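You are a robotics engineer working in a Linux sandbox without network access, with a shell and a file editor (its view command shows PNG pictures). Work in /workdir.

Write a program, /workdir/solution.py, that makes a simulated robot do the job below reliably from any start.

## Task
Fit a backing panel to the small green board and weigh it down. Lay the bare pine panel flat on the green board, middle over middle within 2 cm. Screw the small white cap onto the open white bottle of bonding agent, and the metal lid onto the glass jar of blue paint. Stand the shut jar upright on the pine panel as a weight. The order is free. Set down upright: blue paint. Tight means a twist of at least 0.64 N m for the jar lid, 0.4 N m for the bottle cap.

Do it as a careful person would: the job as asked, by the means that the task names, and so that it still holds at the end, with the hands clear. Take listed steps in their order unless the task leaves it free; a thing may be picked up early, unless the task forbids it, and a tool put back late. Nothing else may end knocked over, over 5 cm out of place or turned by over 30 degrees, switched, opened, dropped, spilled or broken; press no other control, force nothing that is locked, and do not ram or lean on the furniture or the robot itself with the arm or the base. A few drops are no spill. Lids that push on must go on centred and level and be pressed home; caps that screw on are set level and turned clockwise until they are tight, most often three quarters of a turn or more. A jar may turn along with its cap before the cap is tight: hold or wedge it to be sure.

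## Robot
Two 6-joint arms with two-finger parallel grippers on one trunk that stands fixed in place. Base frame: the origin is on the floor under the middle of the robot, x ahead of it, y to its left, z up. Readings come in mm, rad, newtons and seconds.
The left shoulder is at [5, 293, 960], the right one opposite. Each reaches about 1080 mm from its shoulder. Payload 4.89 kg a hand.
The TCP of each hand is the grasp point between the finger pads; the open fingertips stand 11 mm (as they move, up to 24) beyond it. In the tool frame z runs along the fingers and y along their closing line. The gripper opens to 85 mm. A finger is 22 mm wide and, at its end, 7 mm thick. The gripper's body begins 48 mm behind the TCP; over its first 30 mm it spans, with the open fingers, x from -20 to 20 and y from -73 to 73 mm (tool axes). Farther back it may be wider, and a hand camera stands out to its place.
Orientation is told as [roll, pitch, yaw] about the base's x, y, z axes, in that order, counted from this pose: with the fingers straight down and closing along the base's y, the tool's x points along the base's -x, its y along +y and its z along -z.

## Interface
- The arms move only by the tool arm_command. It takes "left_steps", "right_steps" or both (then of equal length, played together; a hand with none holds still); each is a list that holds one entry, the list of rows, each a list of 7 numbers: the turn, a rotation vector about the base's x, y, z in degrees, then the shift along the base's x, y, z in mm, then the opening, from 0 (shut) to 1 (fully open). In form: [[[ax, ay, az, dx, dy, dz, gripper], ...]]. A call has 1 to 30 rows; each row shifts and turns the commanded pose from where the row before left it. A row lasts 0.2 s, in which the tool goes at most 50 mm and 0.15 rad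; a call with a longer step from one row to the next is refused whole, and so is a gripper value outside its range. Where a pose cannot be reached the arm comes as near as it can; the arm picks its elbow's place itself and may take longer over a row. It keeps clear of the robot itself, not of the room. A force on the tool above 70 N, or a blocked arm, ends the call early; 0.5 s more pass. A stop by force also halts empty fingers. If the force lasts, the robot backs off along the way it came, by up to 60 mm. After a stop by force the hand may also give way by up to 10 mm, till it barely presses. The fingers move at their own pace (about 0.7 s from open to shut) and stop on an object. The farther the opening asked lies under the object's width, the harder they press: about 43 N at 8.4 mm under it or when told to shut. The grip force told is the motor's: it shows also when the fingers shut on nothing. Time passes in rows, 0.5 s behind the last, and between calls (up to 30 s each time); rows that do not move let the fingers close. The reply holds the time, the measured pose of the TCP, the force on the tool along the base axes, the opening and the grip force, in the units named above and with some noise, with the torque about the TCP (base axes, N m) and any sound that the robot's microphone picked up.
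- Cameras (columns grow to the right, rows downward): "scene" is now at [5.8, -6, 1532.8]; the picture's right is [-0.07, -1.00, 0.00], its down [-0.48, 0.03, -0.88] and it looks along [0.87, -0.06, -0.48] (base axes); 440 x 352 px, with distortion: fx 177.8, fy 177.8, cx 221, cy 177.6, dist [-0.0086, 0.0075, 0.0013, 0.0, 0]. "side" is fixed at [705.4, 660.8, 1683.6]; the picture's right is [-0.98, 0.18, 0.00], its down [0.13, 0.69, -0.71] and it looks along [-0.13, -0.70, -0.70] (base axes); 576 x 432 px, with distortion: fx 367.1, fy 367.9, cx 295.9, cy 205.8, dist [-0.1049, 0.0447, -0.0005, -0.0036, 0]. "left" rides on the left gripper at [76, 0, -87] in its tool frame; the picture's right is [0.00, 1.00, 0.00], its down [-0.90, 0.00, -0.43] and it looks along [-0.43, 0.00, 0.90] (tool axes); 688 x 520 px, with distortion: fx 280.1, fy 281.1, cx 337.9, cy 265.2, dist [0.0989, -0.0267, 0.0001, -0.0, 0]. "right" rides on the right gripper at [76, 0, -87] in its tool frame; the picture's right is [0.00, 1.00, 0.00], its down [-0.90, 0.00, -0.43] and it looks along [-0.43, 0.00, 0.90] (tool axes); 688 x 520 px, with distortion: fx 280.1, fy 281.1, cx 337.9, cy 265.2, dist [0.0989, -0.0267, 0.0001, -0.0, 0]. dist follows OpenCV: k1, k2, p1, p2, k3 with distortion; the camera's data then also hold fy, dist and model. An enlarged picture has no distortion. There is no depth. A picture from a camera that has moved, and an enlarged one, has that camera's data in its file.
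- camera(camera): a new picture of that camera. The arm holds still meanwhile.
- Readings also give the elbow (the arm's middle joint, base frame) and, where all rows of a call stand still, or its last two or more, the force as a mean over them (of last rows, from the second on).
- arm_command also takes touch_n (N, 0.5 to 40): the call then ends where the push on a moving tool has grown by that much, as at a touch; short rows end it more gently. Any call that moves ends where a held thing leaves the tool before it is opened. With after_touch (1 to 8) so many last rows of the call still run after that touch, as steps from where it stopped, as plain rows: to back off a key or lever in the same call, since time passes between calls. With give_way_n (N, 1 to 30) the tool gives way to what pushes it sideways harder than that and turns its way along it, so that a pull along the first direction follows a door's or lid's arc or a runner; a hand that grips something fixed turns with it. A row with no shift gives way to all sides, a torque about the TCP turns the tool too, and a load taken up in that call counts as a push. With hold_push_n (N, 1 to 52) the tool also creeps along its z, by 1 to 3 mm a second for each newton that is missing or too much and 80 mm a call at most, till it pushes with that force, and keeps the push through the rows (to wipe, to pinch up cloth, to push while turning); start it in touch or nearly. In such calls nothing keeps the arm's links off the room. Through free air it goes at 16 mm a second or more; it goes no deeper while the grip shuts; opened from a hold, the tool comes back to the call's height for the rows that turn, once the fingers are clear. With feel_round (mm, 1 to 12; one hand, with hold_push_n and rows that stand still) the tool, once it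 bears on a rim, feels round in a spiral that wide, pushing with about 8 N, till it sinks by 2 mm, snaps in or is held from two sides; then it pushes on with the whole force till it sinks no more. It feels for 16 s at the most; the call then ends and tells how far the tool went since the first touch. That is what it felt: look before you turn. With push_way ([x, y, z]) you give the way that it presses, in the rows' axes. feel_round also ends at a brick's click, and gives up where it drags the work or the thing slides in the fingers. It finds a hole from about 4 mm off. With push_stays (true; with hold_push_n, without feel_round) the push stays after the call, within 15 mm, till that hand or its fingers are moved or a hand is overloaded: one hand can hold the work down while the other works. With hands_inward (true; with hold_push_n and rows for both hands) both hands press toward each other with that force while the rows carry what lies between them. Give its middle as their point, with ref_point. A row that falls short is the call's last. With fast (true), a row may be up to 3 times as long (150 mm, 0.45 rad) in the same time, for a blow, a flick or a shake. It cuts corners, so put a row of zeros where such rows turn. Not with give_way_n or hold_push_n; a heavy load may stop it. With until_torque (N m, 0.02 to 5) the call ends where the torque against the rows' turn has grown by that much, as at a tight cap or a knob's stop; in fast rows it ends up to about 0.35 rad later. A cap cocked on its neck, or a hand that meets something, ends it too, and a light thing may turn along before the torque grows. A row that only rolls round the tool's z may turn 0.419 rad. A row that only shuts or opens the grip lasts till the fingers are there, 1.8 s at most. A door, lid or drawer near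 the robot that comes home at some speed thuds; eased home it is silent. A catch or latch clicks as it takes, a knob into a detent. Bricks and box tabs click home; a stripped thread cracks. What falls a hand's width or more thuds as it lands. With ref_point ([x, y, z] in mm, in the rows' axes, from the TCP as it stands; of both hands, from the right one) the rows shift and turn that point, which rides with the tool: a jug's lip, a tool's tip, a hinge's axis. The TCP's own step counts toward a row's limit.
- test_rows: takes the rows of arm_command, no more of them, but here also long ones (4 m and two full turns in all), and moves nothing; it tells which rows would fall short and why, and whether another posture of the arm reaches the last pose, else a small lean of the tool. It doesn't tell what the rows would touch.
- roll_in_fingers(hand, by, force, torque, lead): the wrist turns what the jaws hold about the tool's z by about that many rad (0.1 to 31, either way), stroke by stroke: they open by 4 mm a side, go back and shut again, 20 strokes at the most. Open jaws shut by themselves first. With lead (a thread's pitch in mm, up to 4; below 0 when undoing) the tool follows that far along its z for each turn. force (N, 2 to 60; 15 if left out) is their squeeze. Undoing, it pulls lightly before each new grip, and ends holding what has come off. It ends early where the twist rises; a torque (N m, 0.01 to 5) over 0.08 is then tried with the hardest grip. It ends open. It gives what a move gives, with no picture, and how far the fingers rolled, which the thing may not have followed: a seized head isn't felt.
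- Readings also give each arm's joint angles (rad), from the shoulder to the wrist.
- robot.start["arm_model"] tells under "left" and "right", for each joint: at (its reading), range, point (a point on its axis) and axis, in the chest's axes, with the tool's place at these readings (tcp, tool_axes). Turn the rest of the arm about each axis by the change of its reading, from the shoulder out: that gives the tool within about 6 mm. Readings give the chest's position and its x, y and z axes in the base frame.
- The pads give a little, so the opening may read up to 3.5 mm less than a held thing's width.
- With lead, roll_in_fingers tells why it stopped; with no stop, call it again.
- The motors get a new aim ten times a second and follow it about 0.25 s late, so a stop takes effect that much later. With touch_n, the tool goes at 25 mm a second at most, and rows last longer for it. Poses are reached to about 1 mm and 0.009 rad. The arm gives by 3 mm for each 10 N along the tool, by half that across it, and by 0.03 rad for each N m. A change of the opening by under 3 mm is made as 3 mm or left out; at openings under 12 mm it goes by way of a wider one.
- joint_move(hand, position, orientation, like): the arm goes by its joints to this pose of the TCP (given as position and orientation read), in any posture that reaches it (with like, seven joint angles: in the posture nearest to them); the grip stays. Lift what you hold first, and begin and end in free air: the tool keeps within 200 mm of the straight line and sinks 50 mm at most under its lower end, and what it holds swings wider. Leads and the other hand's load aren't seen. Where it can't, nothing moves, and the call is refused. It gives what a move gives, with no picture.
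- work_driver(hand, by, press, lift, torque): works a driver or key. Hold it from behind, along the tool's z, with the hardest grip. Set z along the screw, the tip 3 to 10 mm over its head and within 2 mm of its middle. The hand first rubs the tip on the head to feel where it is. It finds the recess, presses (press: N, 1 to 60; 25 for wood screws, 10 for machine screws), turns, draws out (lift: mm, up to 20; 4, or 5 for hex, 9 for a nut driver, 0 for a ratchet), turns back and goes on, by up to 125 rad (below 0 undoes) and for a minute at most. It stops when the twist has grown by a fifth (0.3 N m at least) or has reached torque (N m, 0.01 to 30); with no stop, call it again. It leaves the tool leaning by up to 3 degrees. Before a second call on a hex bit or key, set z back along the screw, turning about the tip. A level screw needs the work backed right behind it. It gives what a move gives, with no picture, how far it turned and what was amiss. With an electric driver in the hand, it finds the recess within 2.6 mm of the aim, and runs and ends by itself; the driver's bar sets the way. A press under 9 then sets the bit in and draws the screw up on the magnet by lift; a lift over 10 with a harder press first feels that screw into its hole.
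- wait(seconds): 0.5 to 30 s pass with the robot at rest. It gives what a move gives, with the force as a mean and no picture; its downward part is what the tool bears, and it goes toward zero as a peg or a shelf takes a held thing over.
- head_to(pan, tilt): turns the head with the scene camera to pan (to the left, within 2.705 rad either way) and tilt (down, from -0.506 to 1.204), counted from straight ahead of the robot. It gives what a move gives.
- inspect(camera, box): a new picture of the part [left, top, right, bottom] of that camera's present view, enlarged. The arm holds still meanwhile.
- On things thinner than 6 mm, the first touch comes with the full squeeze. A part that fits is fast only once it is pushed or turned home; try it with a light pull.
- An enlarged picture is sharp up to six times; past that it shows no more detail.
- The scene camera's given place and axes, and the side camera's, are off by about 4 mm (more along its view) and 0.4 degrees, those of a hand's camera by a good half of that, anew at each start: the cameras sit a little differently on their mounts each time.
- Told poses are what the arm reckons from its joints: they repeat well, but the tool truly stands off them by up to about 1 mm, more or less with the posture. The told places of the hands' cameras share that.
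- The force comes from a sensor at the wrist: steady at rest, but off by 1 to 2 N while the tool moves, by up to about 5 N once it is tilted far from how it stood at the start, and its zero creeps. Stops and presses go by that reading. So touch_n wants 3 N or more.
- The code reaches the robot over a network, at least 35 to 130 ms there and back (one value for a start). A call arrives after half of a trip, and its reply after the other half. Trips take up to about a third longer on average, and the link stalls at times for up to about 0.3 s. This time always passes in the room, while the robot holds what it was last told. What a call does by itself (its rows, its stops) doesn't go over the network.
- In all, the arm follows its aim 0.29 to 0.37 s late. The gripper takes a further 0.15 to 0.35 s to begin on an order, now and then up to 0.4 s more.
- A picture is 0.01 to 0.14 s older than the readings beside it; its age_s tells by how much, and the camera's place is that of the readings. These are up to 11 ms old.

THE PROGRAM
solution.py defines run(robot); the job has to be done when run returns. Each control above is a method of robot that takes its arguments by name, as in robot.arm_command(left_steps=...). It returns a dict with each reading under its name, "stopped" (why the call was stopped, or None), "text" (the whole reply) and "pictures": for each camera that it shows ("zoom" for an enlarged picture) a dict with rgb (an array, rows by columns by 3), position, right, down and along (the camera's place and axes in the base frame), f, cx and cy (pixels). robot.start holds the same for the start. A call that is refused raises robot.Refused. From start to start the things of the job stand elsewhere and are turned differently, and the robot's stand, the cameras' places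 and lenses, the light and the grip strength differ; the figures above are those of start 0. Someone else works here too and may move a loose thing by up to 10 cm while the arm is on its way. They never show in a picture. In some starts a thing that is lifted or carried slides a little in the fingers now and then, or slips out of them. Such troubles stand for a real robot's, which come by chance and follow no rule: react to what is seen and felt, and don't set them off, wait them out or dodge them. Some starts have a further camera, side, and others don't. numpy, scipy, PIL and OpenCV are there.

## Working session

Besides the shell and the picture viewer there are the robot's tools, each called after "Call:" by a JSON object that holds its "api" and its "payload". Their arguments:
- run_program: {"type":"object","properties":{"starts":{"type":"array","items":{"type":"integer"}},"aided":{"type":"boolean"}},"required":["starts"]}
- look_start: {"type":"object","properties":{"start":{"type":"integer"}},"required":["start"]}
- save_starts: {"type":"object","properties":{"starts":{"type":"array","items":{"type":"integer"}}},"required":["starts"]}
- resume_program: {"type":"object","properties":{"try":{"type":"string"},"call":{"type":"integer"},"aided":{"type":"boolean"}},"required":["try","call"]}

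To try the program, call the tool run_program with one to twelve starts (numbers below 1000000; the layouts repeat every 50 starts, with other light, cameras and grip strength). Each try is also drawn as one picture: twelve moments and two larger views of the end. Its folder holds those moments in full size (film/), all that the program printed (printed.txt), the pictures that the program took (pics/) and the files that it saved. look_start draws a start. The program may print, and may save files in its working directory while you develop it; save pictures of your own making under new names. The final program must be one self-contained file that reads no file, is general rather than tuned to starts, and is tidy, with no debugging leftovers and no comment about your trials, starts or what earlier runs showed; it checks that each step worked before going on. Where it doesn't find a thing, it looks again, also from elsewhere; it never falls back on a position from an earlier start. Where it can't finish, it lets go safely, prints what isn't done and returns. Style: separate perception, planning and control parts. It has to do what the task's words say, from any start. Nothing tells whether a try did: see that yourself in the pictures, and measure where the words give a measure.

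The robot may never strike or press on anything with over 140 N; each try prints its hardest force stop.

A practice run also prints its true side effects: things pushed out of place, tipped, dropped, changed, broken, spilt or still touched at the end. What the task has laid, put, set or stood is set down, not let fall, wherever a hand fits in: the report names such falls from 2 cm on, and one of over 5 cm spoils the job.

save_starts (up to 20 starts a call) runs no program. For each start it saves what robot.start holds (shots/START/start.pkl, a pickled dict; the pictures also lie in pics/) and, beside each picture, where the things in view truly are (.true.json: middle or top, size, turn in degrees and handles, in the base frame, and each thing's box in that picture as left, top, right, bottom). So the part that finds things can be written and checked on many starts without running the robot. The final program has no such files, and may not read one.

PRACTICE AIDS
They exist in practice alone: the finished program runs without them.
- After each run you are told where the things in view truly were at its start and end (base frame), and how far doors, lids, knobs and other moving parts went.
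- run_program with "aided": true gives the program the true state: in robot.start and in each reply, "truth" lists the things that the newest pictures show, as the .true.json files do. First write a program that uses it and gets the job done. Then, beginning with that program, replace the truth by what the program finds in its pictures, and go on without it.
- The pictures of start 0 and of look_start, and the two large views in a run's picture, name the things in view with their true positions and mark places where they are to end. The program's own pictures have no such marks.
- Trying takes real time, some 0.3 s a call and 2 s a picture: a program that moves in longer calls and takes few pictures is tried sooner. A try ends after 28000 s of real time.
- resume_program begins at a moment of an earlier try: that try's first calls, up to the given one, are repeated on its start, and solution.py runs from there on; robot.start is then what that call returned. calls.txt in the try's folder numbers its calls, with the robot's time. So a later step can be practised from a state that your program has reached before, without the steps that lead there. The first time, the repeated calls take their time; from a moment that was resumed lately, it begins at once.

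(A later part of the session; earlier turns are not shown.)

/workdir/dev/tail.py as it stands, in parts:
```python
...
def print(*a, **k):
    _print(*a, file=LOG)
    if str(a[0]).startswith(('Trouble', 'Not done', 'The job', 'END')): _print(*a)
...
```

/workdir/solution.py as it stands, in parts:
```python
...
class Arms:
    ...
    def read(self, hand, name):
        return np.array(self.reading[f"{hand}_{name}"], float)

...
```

```bash
cd /workdir; cat src/50_hands.py
```

```text
# ======================================================================================================
# Control: carrying out the planned steps
# ======================================================================================================

NEAR = 15.0                             # a thing that is farther off than this has been moved
SEATED_DEPTH = {CAP: 3.0, LID: 5.5}     # the least depth of a closure's foot under the rim when it sits on the thread
HOME_DEPTH = 9.5                        # and when it is screwed down
SNUG_TORQUE = {CAP: 0.12, LID: 0.2}
LEAST_TORQUE = {CAP: 0.4, LID: 0.64}


@dataclass(frozen=True)
class Load:
    """A thing in a grip: where it was taken from, and the place of its foot in the tool frame."""
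    grip: Grip
    thing: Thing
    foot: np.ndarray

    def placed(self, tool):
        return replace(self.thing, at=tool.to_base(self.foot))


class PanelHold:
    """The hands that hold the panel, whose frame they keep track of."""
    FEEL_FROM = 8.0

    def __init__(self, arms, laying, pose):
        self.arms, self.laying, self.pose = arms, laying, pose
        self.hands, self.gap = list(laying.goals(pose)), 0.0

    def follow(self, poses, step=20.0):
        poses, first = smooth_path(poses, step), self.hands[0]
        try:
            self.arms.follow({hand: [self.laying.goals(pose, self.gap)[hand] for pose in poses] for hand in self.hands})
        finally:
            tool = self.arms.pose(first).at
            self.pose = min(poses[::-1], key=lambda pose: norm(self.laying.goals(pose)[first].at - tool) // 5)

    def set_down(self, goal):
        """Lower the panel to a goal; return whether it has met something there."""
        over = goal + UP * max(self.FEEL_FROM, self.pose.at[2] - goal.at[2])
        self.follow([self.pose, over, goal + UP * self.FEEL_FROM], 10.0)
        height = self.arms.pose(self.hands[0]).at[2]
        touched = self.arms.feel_along(self.hands, UP * -(self.FEEL_FROM + 8))
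        self.pose += UP * (self.arms.pose(self.hands[0]).at[2] - height)
        return touched


class EndHold(PanelHold):
    FEEL_FROM = 18.0

    def holds(self):
        self.arms.rest()
        return self.arms.holds(self.laying.hand, PANEL.height)

    def stand_far_end(self, goal):
        """Lower the far end onto the board; an early touch tells how far the panel has slid in the fingers."""
        hand = self.laying.hand
        while self.laying.depth > 13:
            if not self.set_down(goal):
                raise Trouble("nothing was felt under the panel")
            tool = self.arms.pose(hand)
            slid = (tool.at[2] + 1 - self.laying.goals(goal)[hand].at[2]) / math.sin(self.laying.slope)
            if slid < 3.5:
                return
            self.laying = replace(self.laying, depth=self.laying.depth - slid)
            self.pose += slid * tool.axes[:, 2]
        raise Trouble("the panel has slid too far in the fingers")

    def let_sink(self, goal):
        hand = self.laying.hand
        for opening in np.linspace(PANEL.height + 4, self.laying.grip.opening, 4):
            self.arms.set_opening(hand, opening)
        self.arms.follow({hand: [self.arms.pose(hand), *self.laying.way_down(goal)]})


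class Pinch(PanelHold):
    FORCE = 9.0
    idle = None

    def squeeze(self):
        apart = self.arms.read("left", "force") - self.arms.read("right", "force")
        return (apart - self.idle) @ self.pose.axes[:, 1] / 2

    def holds(self):
        self.arms.rest()
        return self.squeeze() > self.FORCE / 3

    def take(self):
        arms = self.arms
        arms.approach(self.laying.goals(self.pose, 8))
        arms.rest()
        self.idle = arms.read("left", "force") - arms.read("right", "force")
        arms.move(self.laying.goals(self.pose), 2.0)
        self.press()

    def press(self):
        self.gap = 0.0
        self.arms.rest()
        while (missing := self.FORCE - self.squeeze()) > 1.5:
            if self.gap < -7:
                raise Trouble("the panel is not between the hands")
            inward = min(2.0, missing / 2.6)
            self.shift_outward(-inward)
            self.gap -= inward

    def shift_outward(self, distance):
        count = math.ceil(abs(distance) / 2)
        step = np.concatenate([np.zeros(3), self.pose.axes[:, 1] * distance / count])
        self.arms.play({hand: [SIDE[hand] * step] * count + [STILL] * 3 for hand in HANDS})

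    def let_go(self):
        if self.idle is not None:
            self.shift_outward(4 - self.gap)
        self.arms.move({hand: self.arms.pose(hand) + UP * 80 for hand in HANDS}, 15.0)


class Worker:
    """Carries out planned steps, checks by sight and feel as it goes, and keeps track of where things should be."""

    def __init__(self, arms):
        self.arms, self.planned = arms, None
        self.taken_from = {}

    @property
    def scene(self):
        arms = {hand: Arm(hand, self.arms.pose(hand), self.arms.opening(hand)) for hand in HANDS}
        return replace(self.planned, arms=arms)

    def look(self, hands):
        return [self.arms.view(hand) for hand in hands]

    def locate(self, views, thing):
        """The thing's exact place, as the hands see it from close by."""
        found = Sight(views, self.planned.others(thing)).locate(thing)
        if found is None:
            raise Trouble(f"the {thing.shape.name} is not where it was expected")
        self.planned = self.planned.with_thing(found)
        return found

    def confirm(self, views, thing):
        found = self.locate(views, thing)
        if norm(found.at - thing.at) > NEAR:
            raise Trouble(f"the {thing.shape.name} has been moved")
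        return found

    def travel(self, hand, goal, opening):
        gap, poses = plan_transit(self.scene, hand, self.arms.pose(hand), goal, opening)
        if gap < 3:
            raise NoWay(f"no clear way for the {hand} hand")
        self.arms.asked[hand] = opening
        self.arms.follow({hand: poses})

    def go_home(self):
        """Take both hands clear by the roomiest way there is, and by feel where that is tight."""
        for hand in HANDS:
            if self.arms.pose(hand).gap(HOME[hand])[0] > NEAR:
                gap, poses = plan_transit(self.scene, hand, self.arms.pose(hand), HOME[hand], self.arms.asked[hand])
                self.arms.follow({hand: poses}, **({"touch_n": 10} if gap < 0 else {}))

    @contextmanager
    def gripping(self, grip, thing, hard=False):
        """Look where exactly a thing is and shut the hand on it; after the block, let go and draw back."""
        arms, hand = self.arms, grip.hand
        self.travel(hand, grip.pose + grip.back, grip.opening)
        if grip.lookout:
            self.travel(OTHER[hand], grip.lookout, OPEN)
        found = self.confirm(self.look([OTHER[hand] if grip.lookout else hand]), thing)
        pose = grip.pose + (found.at - thing.at)
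        arms.move({hand: pose + grip.back})
        try:
            arms.approach({hand: pose})
            arms.set_opening(hand, 0 if hard else grip.gentle)
            if not arms.holds(hand, grip.width):
                raise Trouble(f"the {thing.shape.name} is not between the fingers")
            yield Load(grip, found, arms.pose(hand).to_local(found.at))
        finally:
            arms.set_opening(hand, min(arms.opening(hand) + 4, grip.opening))
            arms.set_opening(hand, grip.opening)
            arms.move({hand: arms.pose(hand) + arms.pose(hand).axes @ (grip.back @ pose.axes)}, 10.0)

    def holds(self, load):
        return self.arms.holds(load.grip.hand, load.grip.width)

    def bring(self, load, goal):
        """Carry a held thing to just above a goal."""
        hand = load.grip.hand
        pose = self.arms.pose(hand)
        shifts = carry_route(self.scene, hand, pose, load.placed(pose), goal)
        if shifts is None:
            raise NoWay(f"no way to carry the {load.thing.shape.name}")
        self.arms.follow({hand: smooth_path([pose] + [pose + shift for shift in shifts], 16.0)})
        if not self.holds(load):
            raise Trouble(f"the {load.thing.shape.name} has slipped out")
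        self.planned = self.planned.with_thing(load.placed(self.arms.pose(hand)))

    def set_down(self, load, goal):
        """Lower a held thing by feel, as it may have slid, and a little more, so that the hand no longer bears it."""
        arms, hand = self.arms, load.grip.hand
        shift = goal - load.placed(arms.pose(hand)).at
        above = min(-shift[2], OVER_THINGS)
        arms.move({hand: arms.pose(hand) + (shift + UP * above)}, 10.0)
        if not arms.feel_along([hand], UP * -(above + 10)):
            raise Trouble(f"nothing was felt under the {load.thing.shape.name}")
        arms.move({hand: arms.pose(hand) + UP * -4})
        self.planned = self.planned.with_thing(replace(load.thing, at=goal))

    @contextmanager
    def putting_back(self, load):
        """If the block meets trouble while the thing is still held, set that down where it came from."""
        try:
            yield
        except Trouble:
            self.arms.rest()
            if self.holds(load):
                self.arms.set_opening(load.grip.hand, load.grip.gentle)
                self.bring(load, load.thing.at)
                self.set_down(load, load.thing.at)
            raise

    def carry(self, plan):
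        with self.gripping(plan.grip, plan.thing) as load, self.putting_back(load):
            self.taken_from.setdefault(load.thing.shape.name, load.thing.at)
            goal = plan.goal
            self.bring(load, goal)
            if plan.onto:
                goal = goal + self.confirm(self.look([plan.grip.hand]), plan.onto).at - plan.onto.at
            self.set_down(load, goal)

    def pinch(self, plan):
        arms, panel = self.arms, self.planned[PANEL]
        for hand, pose in plan.goals(plan.frame(panel) + UP * 90, 8).items():
            self.travel(hand, pose, plan.opening)
        panel = self.confirm(self.look(HANDS), panel)
        arms.move(plan.goals(plan.frame(panel) + UP * 90, 8))
        hold = Pinch(arms, plan, plan.frame(panel))
        try:
            hold.take()
            with self.laying_back(hold, panel):
                if plan.stopover:
                    self.lay_at(hold, plan.stopover)
                else:
                    self.lay_on_board(hold)
        finally:
            hold.let_go()

    def tip(self, plan):
        with self.gripping(plan.grip, plan.source, hard=True) as load:
            plan = replace(plan, source=replace(plan.source, at=load.thing.at))
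            hold = EndHold(self.arms, plan, plan.source.pose)
            self.travel(OTHER[plan.hand], HOME[OTHER[plan.hand]], OPEN)
            with self.laying_back(hold, plan.source):
                board = self.hover_over_board(hold)
                panel = plan.laid_on(board)
                hold.stand_far_end(panel.pose)
                self.planned = self.planned.with_thing(plan.panel(hold.pose))
                self.confirm(self.look(hold.hands), board)
            self.planned = self.planned.with_thing(panel)
            hold.let_sink(panel.pose)

    def nudge(self, plan):
        arms, hand = self.arms, plan.hand
        self.travel(hand, plan.beside + UP * 90, plan.opening)
        self.confirm(self.look([hand]), self.planned[PANEL])
        try:
            arms.approach({hand: plan.beside})
            arms.move({hand: plan.flush}, 3.0, touch_n=12)
        finally:
            arms.move({hand: plan.beside}, 10.0)
            arms.move({hand: plan.beside + UP * 90}, 15.0)

    @contextmanager
    def laying_back(self, hold, panel):
        """If the block meets trouble while the panel is still held, lay that down where it came from."""
        try:
            yield
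        except Trouble:
            if hold.holds():
                self.lay_at(hold, panel)
            raise

    def lay_at(self, hold, panel):
        goal = hold.laying.frame(panel)
        hold.follow(panel_route(self.scene, hold.laying, hold.pose, goal, 15))
        hold.set_down(goal)
        self.planned = self.planned.with_thing(panel)

    def hover_over_board(self, hold):
        """Bring the held panel above the board, follow that if it is moved meanwhile, and return it as it shows."""
        laying = hold.laying
        for _ in range(4):
            board = self.planned[BOARD]
            route = route_to(self.scene, laying, hold.pose, laying.laid_on(board))
            if route is None:
                break
            hold.follow(route)
            if not hold.holds():
                raise Trouble("the panel has slipped out")
            self.planned = self.planned.with_thing(laying.panel(hold.pose))
            found = self.locate(self.look(hold.hands), board)
            if norm(found.at - board.at) < NEAR:
                return found
        raise Trouble("the green board has been moved")

    def lay_on_board(self, hold):
        """Lay the pinched panel on the board, and lift it again if that has been moved at the last moment."""
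        for _ in range(3):
            found = self.hover_over_board(hold)
            panel = hold.laying.laid_on(found)
            touched = hold.set_down(hold.laying.frame(panel))
            self.planned = self.planned.with_thing(panel)
            board = Sight(self.look(HANDS), self.planned.others(found)).board_under(panel, self.planned.level)
            if touched and norm(board.at - found.at) < 10:
                return
            self.planned = self.planned.with_thing(board)
            hold.press()
        raise Trouble("the green board has been moved")

    def shut(self, plan):
        shape = plan.closure.shape
        with self.gripping(plan.hold, plan.container, hard=True) as held:
            container = Sight(self.look([TURNER]), self.planned.others(held.thing)).refine(held.thing)
            fetch = plan_fetching(self.scene, plan.closure, container)
            with self.gripping(fetch.grip, plan.closure) as closure:
                if container.bears(closure.thing):
                    self.unscrew(closure.grip)
                with self.putting_back(closure):
                    self.bring(closure, fetch.goal)
                    idle = self.arms.read(TURNER, "moment")[2]
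                    height = self.set_on(container, closure)
                self.planned = self.planned.without(shape)
                if container.top - self.run_down(closure, height) < HOME_DEPTH:
                    raise Trouble(f"the {shape.name} has jammed before it was down")
                self.tighten(shape, idle)
        self.planned = self.planned.with_thing(replace(container, shape=SHUT[container.shape.name]))

    def unscrew(self, grip):
        """Lift a closure that sits badly off its container, and unscrew it if a light pull does not free it."""
        arms = self.arms
        if arms.feel_along([TURNER], UP * 15):
            arms.undo_thread(TURNER)
            arms.set_opening(TURNER, grip.gentle)
            arms.move({TURNER: arms.pose(TURNER) + UP * 15}, 2.0, touch_n=10)

    def set_on(self, container, closure):
        """Set the closure, held above the neck, down so that it sits on the thread; return the height of its foot."""
        arms, shape = self.arms, closure.thing.shape
        arms.set_opening(TURNER, 0)
        views = self.look([TURNER])
        tool = views[0].tool
        foot = tool.to_local(Sight(views).slid(closure.placed(tool)).at)
        if shape is CAP:    # the lid hides too much of the jar for this
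            container = Sight(views, self.planned.others(container)).refine(container)
        neck = container.at + UP * container.shape.height
        above = tool_pose(neck + UP * 5, math.atan2(-tool.axes[1, 0], -tool.axes[0, 0]))

        def depth():
            return neck[2] - arms.pose(TURNER).to_base(foot)[2]

        arms.settle({TURNER: above + above.axes @ -foot})
        if arms.feel_along([TURNER], UP * -20) and depth() < SEATED_DEPTH[shape]:
            arms.play({TURNER: [STILL] * 3}, hold_push_n=8, feel_round=4)
        if not SEATED_DEPTH[shape] < depth() < 14 or not self.holds(closure):
            raise Trouble(f"the {shape.name} does not sit on the neck")
        return neck[2] - depth()

    def regrip(self, shape, roll, opening):
        """Open, turn the hand back to this angle of its last joint, and shut to this opening."""
        arms = self.arms
        arms.set_opening(TURNER, min(OPEN, shape.pinch[0] + 12))
        back = math.degrees(roll - arms.read(TURNER, "joint angles")[-1])
        count = math.ceil(abs(back) / 20)
        arms.play({TURNER: [twist(back / count)] * count + [STILL] * 2})
        arms.set_opening(TURNER, opening)

    def run_down(self, closure, height):
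        """Turn the closure clockwise, stroke by stroke, until it gets snug; return the height of its foot then."""
        arms, shape = self.arms, closure.thing.shape
        arms.set_opening(TURNER, closure.grip.gentle)
        for _ in range(4):
            above = arms.pose(TURNER).at[2] - height
            count = max(1, int(math.degrees(arms.read(TURNER, "joint angles")[-1] + ROLL_END) / 10.5))
            stopped = arms.play({TURNER: [twist(-10.5)] * count}, hold_push_n=6, until_torque=SNUG_TORQUE[shape])
            height = arms.pose(TURNER).at[2] - above
            if stopped:
                return height
            self.regrip(shape, ROLL_END, closure.grip.gentle)
        raise Trouble(f"the {shape.name} turns and turns without getting tight")

    def tighten(self, shape, idle):
        """Turn on in small steps with the hardest grip until the wrist feels well over the least torque."""
        arms = self.arms
        wanted, torques = 1.4 * LEAST_TORQUE[shape], [0.0]
        arms.set_opening(TURNER, 0)
        while torques[-1] < wanted and len(torques) < 16:
            roll = arms.read(TURNER, "joint angles")[-1]
            if roll < -ROLL_END - 0.1:
                self.regrip(shape, roll + math.pi, 0)
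            arms.play({TURNER: [twist(-np.clip((wanted - torques[-1]) / 0.05, 1.5, 3))] + [STILL] * 3})
            torques.append(arms.read(TURNER, "moment")[2] - idle)
        if max(torques) < 1.1 * LEAST_TORQUE[shape]:
            raise Trouble(f"the {shape.name} did not get tight")
        print(f"The {shape.name} is tight at {max(torques):.2f} N m.")
```

```bash
cd /workdir; cat src/60_job.py; cat dev/build.sh; cat dev/tail.py
```

```text
# ======================================================================================================
# The job: look, choose the next step, do it, and look again
# ======================================================================================================

# Place, yaw and lean (degrees) from which the left hand looks at the counter; the right hand mirrors them.
STATIONS = (((600, 340, 1230), 0, 18), ((620, 135, 1230), 0, 16), ((720, 230, 1150), -80, 0))
FURTHER_STATIONS = (((690, 150, 1170), -25, 25), ((560, 450, 1180), 10, 20))
ROUNDS, TRIES_PER_STEP = 40, 6


class Job:
    def __init__(self, robot):
        self.arms = Arms(robot)
        self.worker = Worker(self.arms)
        self.level, self.fan, self.on_stand, self.scene = None, None, None, None
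        self.shut, self.failures = set(), Counter()

    def look_from(self, stations):
        views = []
        for (x, y, z), yaw, lean in stations:
            poses = {hand: tool_pose([x, y * SIDE[hand], z], rad(yaw) * SIDE[hand], rad(lean)) for hand in HANDS}
            self.arms.move(poses, 45.0)
            views += [self.arms.view(hand) for hand in HANDS]
        return views

    def shapes(self):
        containers = [SHUT[shape.name] if shape.name in self.shut else shape for shape in (BOTTLE, JAR)]
        return [*containers, PANEL, BOARD, *(closure for name, closure in CLOSURE.items() if name not in self.shut)]

    def survey(self):
        """Find all things anew; where one is missing, look from further places too."""
        expected = {}
        if self.scene:
            self.worker.go_home()
            expected = self.worker.planned.things
        self.arms.asked = dict.fromkeys(HANDS, OPEN)
        views = self.look_from(STATIONS)
        if self.level is None:
            self.level = calibrate(views, list(self.arms.lenses.values()))
        things = find_things(views, self.level, self.shapes(), expected)
        if len(things) < len(self.shapes()):
            views += self.look_from(FURTHER_STATIONS)
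            things = find_things(views, self.level, self.shapes(), expected)
        self.arms.move(HOME, 45.0)
        self.fan = self.fan or Sight(views, things.values()).search(FAN, [self.level])
        cover = covered_counter(views, self.level, things.values())
        edge = front_edge(cover)
        clutter = clutter_heights(views, cover, self.level, edge)
        self.scene = make_scene(self.level, things, (self.fan,) if self.fan else (), edge, clutter)
        self.worker.planned = self.scene
        self.on_stand = self.on_stand or self.scene.raised_panel()

    def undone(self):
        """What is still to do, each with its planner, or with None while it has to wait for another step."""
        things = self.scene.things if self.scene else {}

        def lies_on(upper, lower, within):
            upper, lower = things.get(upper.name), things.get(lower.name)
            return upper and lower and abs(upper.at[2] - lower.top) < 5 and norm((upper.at - lower.at)[:2]) < within

        laid, jar_shut, bottle_shut = lies_on(PANEL, BOARD, 13), JAR.name in self.shut, BOTTLE.name in self.shut
        bottle, place = things.get(BOTTLE.name), self.worker.taken_from.get(BOTTLE.name)
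        steps = [(LAYING, laid, partial(plan_laying, on_stand=self.on_stand, failures=self.failures[LAYING])),
                 ("shut the paint jar", jar_shut, partial(plan_shutting, shape=JAR, closure=LID)),
                 ("stand the jar on the panel", lies_on(JAR, PANEL, 18), plan_standing if laid and jar_shut else None),
                 ("shut the bottle", bottle_shut, partial(plan_shutting, shape=BOTTLE, closure=CAP)),
                 (TIDYING, place is None or bottle and norm(bottle.at - place) < 35,
                  partial(plan_carry_near, shape=BOTTLE, place=place) if bottle_shut else None)]
        return {name: planner for name, done, planner in steps if not done}

    def open_steps(self):
        """The steps that may be tried now; one that keeps failing comes after the others, and tidying comes last."""
        steps = [(name, planner) for name, planner in self.undone().items()
                 if planner and self.failures[name] < TRIES_PER_STEP]
        steps = [step for step in steps if step[0] != TIDYING] or steps
        return dict(sorted(steps, key=lambda step: self.failures[step[0]] // 2))

    def do(self, plan):
        worker = self.worker
        ways = {Carry: worker.carry, Pinching: worker.pinch, Tipping: worker.tip, Nudge: worker.nudge,
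                Shutting: worker.shut}
        ways[type(plan)](plan)
        if isinstance(plan, Shutting):
            self.shut.add(plan.container.shape.name)

    def advance(self):
        """Look and take one step; return whether there was anything left to try."""
        tried = self.open_steps()
        try:
            self.survey()
            tried = self.open_steps()
            if tried:
                name, plan = plan_next(self.scene, tried)
                tried = [name]
                self.do(plan)
        except Trouble as trouble:
            print("Trouble:", trouble)
            self.failures.update(list(tried))
        return bool(tried)

    def stand_clear(self):
        with suppress(Trouble):
            if self.scene:
                self.worker.go_home()


def run(robot):
    job = Job(robot)
    for _ in range(ROUNDS):
        if not job.advance():
            break
    job.stand_clear()
    print("Not done: " + "; ".join(job.undone()) if job.undone() else "The job is done.")
#!/bin/bash
# dev/build.sh [debug]  -> solution.py
cd /workdir; cat src/*.py > solution.py
if [ "$1" = debug ]; then cat dev/tail.py >> solution.py; fi
python -c "import ast;ast.parse(open('/workdir/solution.py').read())" && wc -l solution.py


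# ---------------------------------------------------------------- DEBUG TAIL (dev only)
import pickle, time, traceback, os
_print = print
LOG = open('log.txt', 'w', buffering=1)
def print(*a, **k):
    _print(*a, file=LOG)
    if str(a[0]).startswith(('Trouble', 'Not done', 'The job', 'END')): _print(*a)
np.set_printoptions(precision=2, suppress=True, linewidth=200)
TN = {'pine panel': 'pine sample board', 'green board': 'green sample board', 'bottle': 'spare bonding agent bottle',
      'paint jar': 'blue paint jar', 'jar lid': 'jar lid', 'bottle cap': 'bottle cap'}
DBG = dict(truth={}, n=0, clock=0, views=[], moved={})
def _tat(name):
    t = DBG['truth'].get(TN[name])
    return None if t is None else np.array([*t['centre'][:2], t['foot_top_z'][0]])
def _err(th):
    t = _tat(th.shape.name)
    if t is None: return ''
    T = DBG['truth'][TN[th.shape.name]]
    return f"err {th.at - t}" + (f" dyaw {np.degrees(wrap(th.yaw - rad(T['yaw']), math.pi)):.1f}" if isinstance(th.shape, Board) else '') + (f" TILT {T['tilt']}" if T['tilt'] > 2 else '')
class Spy:
    def __init__(s, r): s.r = r; s.start = r.start; s.Refused = r.Refused; s.note(r.start)
    def note(s, rep):
        for t in rep.get('truth') or []:
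            o = DBG['truth'].get(t['name'])
            if o and t['name'] in TN.values() and norm(np.array(o['centre']) - t['centre']) > 15:
                print(f"      truth: {t['name'][-10:]} {o['centre']} -> {t['centre']} tilt {t['tilt']}")
            DBG['truth'][t['name']] = t
    def __getattr__(s, name):
        def call(**k):
            DBG['n'] += 1
            rep = getattr(s.r, name)(**k)
            if 'clock' in rep:
                DBG['clock'] = rep['clock']; DBG.setdefault('M', []).append(rep['left_moment'][2])
                hs = [h for h in HANDS if h + '_steps' in k] or HANDS
                ex = [l for l in rep['text'].split('\n') if not l.startswith(('left', 'right', 'chest', 'head pan', 'clock', 'stopped'))]
                o = {a: b for a, b in k.items() if not a.endswith('_steps')}
                print(f"   #{DBG['n']} t{rep['clock']:.0f}", *[f"{h[0]}{len(k.get(h + '_steps', [[]])[0])} {rep[h + '_position']} F{rep[h + '_force']} M{rep[h + '_moment'][2]} op{rep[h + '_opening']} g{rep[h + '_grip_force']} q{rep[h + '_joint angles'][-1]:.2f}" for h in hs], o or '', (rep['stopped'] or '')[:150], ex or '')
            s.note(rep)
            return rep
        return call
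_view = Arms.view
def view(self, hand):
    pic = self.robot.camera(camera=hand)["pictures"][hand]
    v = View(pic, self.opening(hand), self.lenses[hand])
    v.rec = dict(pic=pic, op=self.opening(hand), hand=hand, truth=dict(DBG['truth']), n=DBG['n'])
    return v
Arms.view = view
def _dump(tag, views, **more):
    pickle.dump(dict(log=[v.rec for v in views], lens=[(v.lens.error, v.lens.tint) for v in views], truth=dict(DBG['truth']), **more), open(f"{DBG['n']:03d}_{tag}.pkl", 'wb'))
_look = Worker.look
def look(self, hands):
    s = _look(self, hands); _dump('look', s, level=self.planned.level, things={k: (t.at, t.yaw, t.shape.height) for k, t in self.planned.things.items()}); return s
Worker.look = look
_track = Sight.track
def track(self, thing, *a, **k):
    r = _track(self, thing, *a, **k)
    if len(self.views) <= 2: print(f"  track {thing.shape.name} moved {r[0].at - thing.at} support {r[1]:.2f} {_err(r[0])}")
    return r
Sight.track = track
_ref = Sight.refine
def refine(self, thing):
    r = _ref(self, thing); print(f"  refine {thing.shape.name} moved {r.at - thing.at} {_err(r)}"); return r
Sight.refine = refine
_find = find_things
def find_things(views, level, shapes, *a, **k):
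    t = time.process_time(); th = _find(views, level, shapes, *a, **k)
    print(f"SURVEY #{DBG['n']} t{DBG['clock']:.0f} level {level:.1f} cpu {time.process_time() - t:.1f}", 'MISSING' * (len(th) < len(shapes)), [s.name for s in shapes if s.name not in th] or '')
    for x in th.values(): print(f"  {x.shape.name} {x.at} {Sight(views).support(x):.2f} {_err(x)}")
    _dump('survey', views, level=level, shapes=[(s.name, s.height) for s in shapes])
    return th
_do = Job.do
def do(self, plan):
    if isinstance(plan, Carry):
        z = plan.grip.pose.axes[:, 2]
        print('STEP carry', plan.thing.shape.name, plan.thing.at, '->', plan.goal, plan.grip.hand, 'lean %.0f' % np.degrees(np.arccos(min(1, -z[2]))))
    elif isinstance(plan, Tipping): print('STEP lay tip', plan.hand, plan.camera_side, np.degrees([plan.slope, plan.yaw]))
    elif isinstance(plan, Nudge): print('STEP lay nudge', plan.hand, plan.beside.at, plan.flush.at)
    elif isinstance(plan, Pinching): print('STEP lay', np.degrees(list(plan.leans.values())), 'ends' * plan.by_ends, plan.skew, plan.stopover and (plan.stopover.at, plan.stopover.yaw), 'fan', self.fan and self.fan.at)
    else: print('STEP shut', plan.container.shape.name)
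    _do(self, plan)
Job.do = do
_rd = Worker.run_down
def run_down(self, closure, height):
    top = self.planned[JAR if closure.thing.shape is LID else BOTTLE].top
    h = _rd(self, closure, height); print(f'  depths {top - height:.1f} -> {top - h:.1f}'); return h
Worker.run_down = run_down
_ti = Worker.tighten
def tighten(self, shape, idle):
    DBG['M'] = []
    try: _ti(self, shape, idle)
    finally: print('  torques', shape.name, np.array(DBG['M']) - idle)
Worker.tighten = tighten
_bu = Sight.board_under
def board_under(self, panel, level):
    r = _bu(self, panel, level)
    if len(self.views) <= 2: print(f"  under {r.at - panel.at} {_err(r)}")
    return r
Sight.board_under = board_under
_run = run
def run(robot):
    try: _run(Spy(robot))
    except Exception: traceback.print_exc(file=__import__('sys').stdout); raise
    print('END t', DBG['clock'], 'cpu %.0f' % time.process_time())
def _rep(tag, goal):
    T = DBG['truth'].get(TN['pine panel'])
    if T:
        a = rad(T['tilt']); c = goal.to_local(np.array(T['centre']))
        print('SINK', tag, 'tilt', T['tilt'], 'toe slide %.1f' % (c[0] + 80 * math.cos(a) - 9.5 * math.sin(a) - 80), 'side %.1f' % c[1])
_ls = EndHold.let_sink
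def let_sink(self, goal):
    _rep('down depth %.1f' % self.laying.depth, goal); _ls(self, goal); _rep('end', goal)
EndHold.let_sink = let_sink
```

```bash
cd /workdir; python -m pyflakes solution.py 2>&1 | head; for i in $(seq 1 56); do if pgrep -f "dry.py 0 9" >/dev/null; then sleep 10; else break; fi; done; tail -20 /tmp/dry8.txt; grep -c . /tmp/dry8.txt; grep NOTDONE /tmp/dry8.txt
```

```text
python3.13: No module named pyflakes
28 5 [green board [743. 195.]] jar shut tle shut jar via lay0 jar tle   13
40 5 [green board [832. -19.]] tip1/39/27 jar shut jar tle shut tle   9
45 5 [bottle [ 708. -424.]] tip1/39/-21 jar shut jar tle shut tle   7
46 5 [green board [788. 533.]] tip1/39/78 jar shut jar tle shut tle   8
47 5 [green board [810. 485.]] tip-1/39/19 jar shut jar tle shut tle   8
28 6 [green board [739. 198.]] jar shut tle shut jar via lay0 jar tle   14
40 6 [bottle cap [ 717. -130.]] tip-1/39/27 jar shut jar tle shut tle   9
45 6 [green board [863. 490.]] tip1/39/-21 jar shut jar tle shut tle   8
46 6 [paint jar [969. -34.]] tip1/39/78 jar shut jar tle shut tle   8
47 6 [green board [846. 396.]] tip1/39/19 jar shut jar tle shut tle   8
28 7 [jar lid [646. 268.]] jar shut tle shut jar via lay0 jar tle   15
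45 7 [jar lid [715. 127.]] tip1/39/-21 jar shut jar tle shut tle   9
46 7 [paint jar [934.   2.]] tip1/39/78 jar shut jar tle shut tle   8
47 7 [green board [862. 404.]] tip-1/39/19 jar shut jar tle shut tle   9
28 8 [green board [735. 322.]] jar shut tle shut jar via lay0 jar tle   14
40 8 [green board [797.  19.]] tip1/39/27 jar shut jar tle shut tle   9
45 8 [green board [884. 432.]] tip1/39/-21 jar shut jar tle shut tle   8
46 8 [bottle [ 828. -286.]] tip1/39/78 jar shut jar tle shut tle   8
47 8 [green board [896. 468.]] tip-1/39/19 jar shut jar tle shut tle   8
Counter({'ok': 405, 'odd': 45})
46
```

```bash
cd /workdir; rm -rf src_bak8; cp -r src src_bak8; dev/build.sh; cat > /tmp/unused.py <<'E'
import ast,re,collections
src=open('/workdir/solution.py').read(); t=ast.parse(src)
words=collections.Counter()
for n in ast.walk(t):
    if isinstance(n,ast.Name) and isinstance(n.ctx,ast.Load): words[n.id]+=1
    if isinstance(n,ast.Attribute) and isinstance(n.ctx,ast.Load): words[n.attr]+=1
for n in ast.walk(t):
    if isinstance(n,(ast.FunctionDef,ast.ClassDef)) and not words[n.name] and not n.name.startswith('__'): print('def',n.name)
    if isinstance(n,(ast.Import,ast.ImportFrom)):
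        for a in n.names:
            if not words[a.asname or a.name]: print('imp',a.name)
    if isinstance(n,(ast.Name,)) and isinstance(n.ctx,ast.Store) and not words[n.id] and n.id!='_': print('name',n.id,n.lineno)
    if isinstance(n,ast.Attribute) and isinstance(n.ctx,ast.Store) and not words[n.attr]: print('attr',n.attr,n.lineno)
    if isinstance(n,ast.FunctionDef):
        used={m.id for m in ast.walk(n) if isinstance(m,ast.Name) and isinstance(m.ctx,ast.Load)}
        for a in n.args.args:
            if a.arg not in used and a.arg!='self': print('arg',n.name,a.arg)
        for m in ast.walk(n):
            if isinstance(m,ast.Name) and isinstance(m.ctx,ast.Store) and m.id not in used and m.id!='_': print('local',n.name,m.id)
E
python /tmp/unused.py; ls runs | sed 's/.*_//' | tr '\n' ' ' | head -c 3000; ls runs | tail -5
```

```text
2111 solution.py
local covered_counter seen
local covered_counter seen
def run
arg passes scene
start0 start0 start0 start3 start3 start0 start51 start52 start54 start55 start57 start61 start62 start63 start64 start67 start68 start0 start0 start0 start51 start61 start61 start61 start51 start101 start102 start103 start104 start105 start106 start107 start108 start109 start110 start112 start113 start106 start106 start102 start105 start109 start114 start115 start116 start117 start118 start119 start150 start151 start152 start153 start154 start155 start156 start154 start20 start21 start22 start23 start24 start25 start26 start27 start28 start29 start24 start24 start24 start24 start24 start124 start174 start224 start274 start324 start74 start73 start74 start76 start78 start101 start124 start126 start128 start159 start174 start176 start201 start209 start226 start276 start75 start201 start201 start178 start251 start301 start57 start58 start60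 start61 start62 start63 start70 start107 start120 start228 start52 start59 start71 start30 start31 start32 start33 start34 start35 start36 start37 start38 start39 start40 start41 start42 start43 start44 start45 start46 start47 start48 start49 start45 start28 start40 start46 start47 start40 start45 start46 start47 start146 start46 start47 start95 start96 start97 start145 start147 start145 start147 start146 start147 039_start147
040_start145
040_start147
041_start146
041_start147
```

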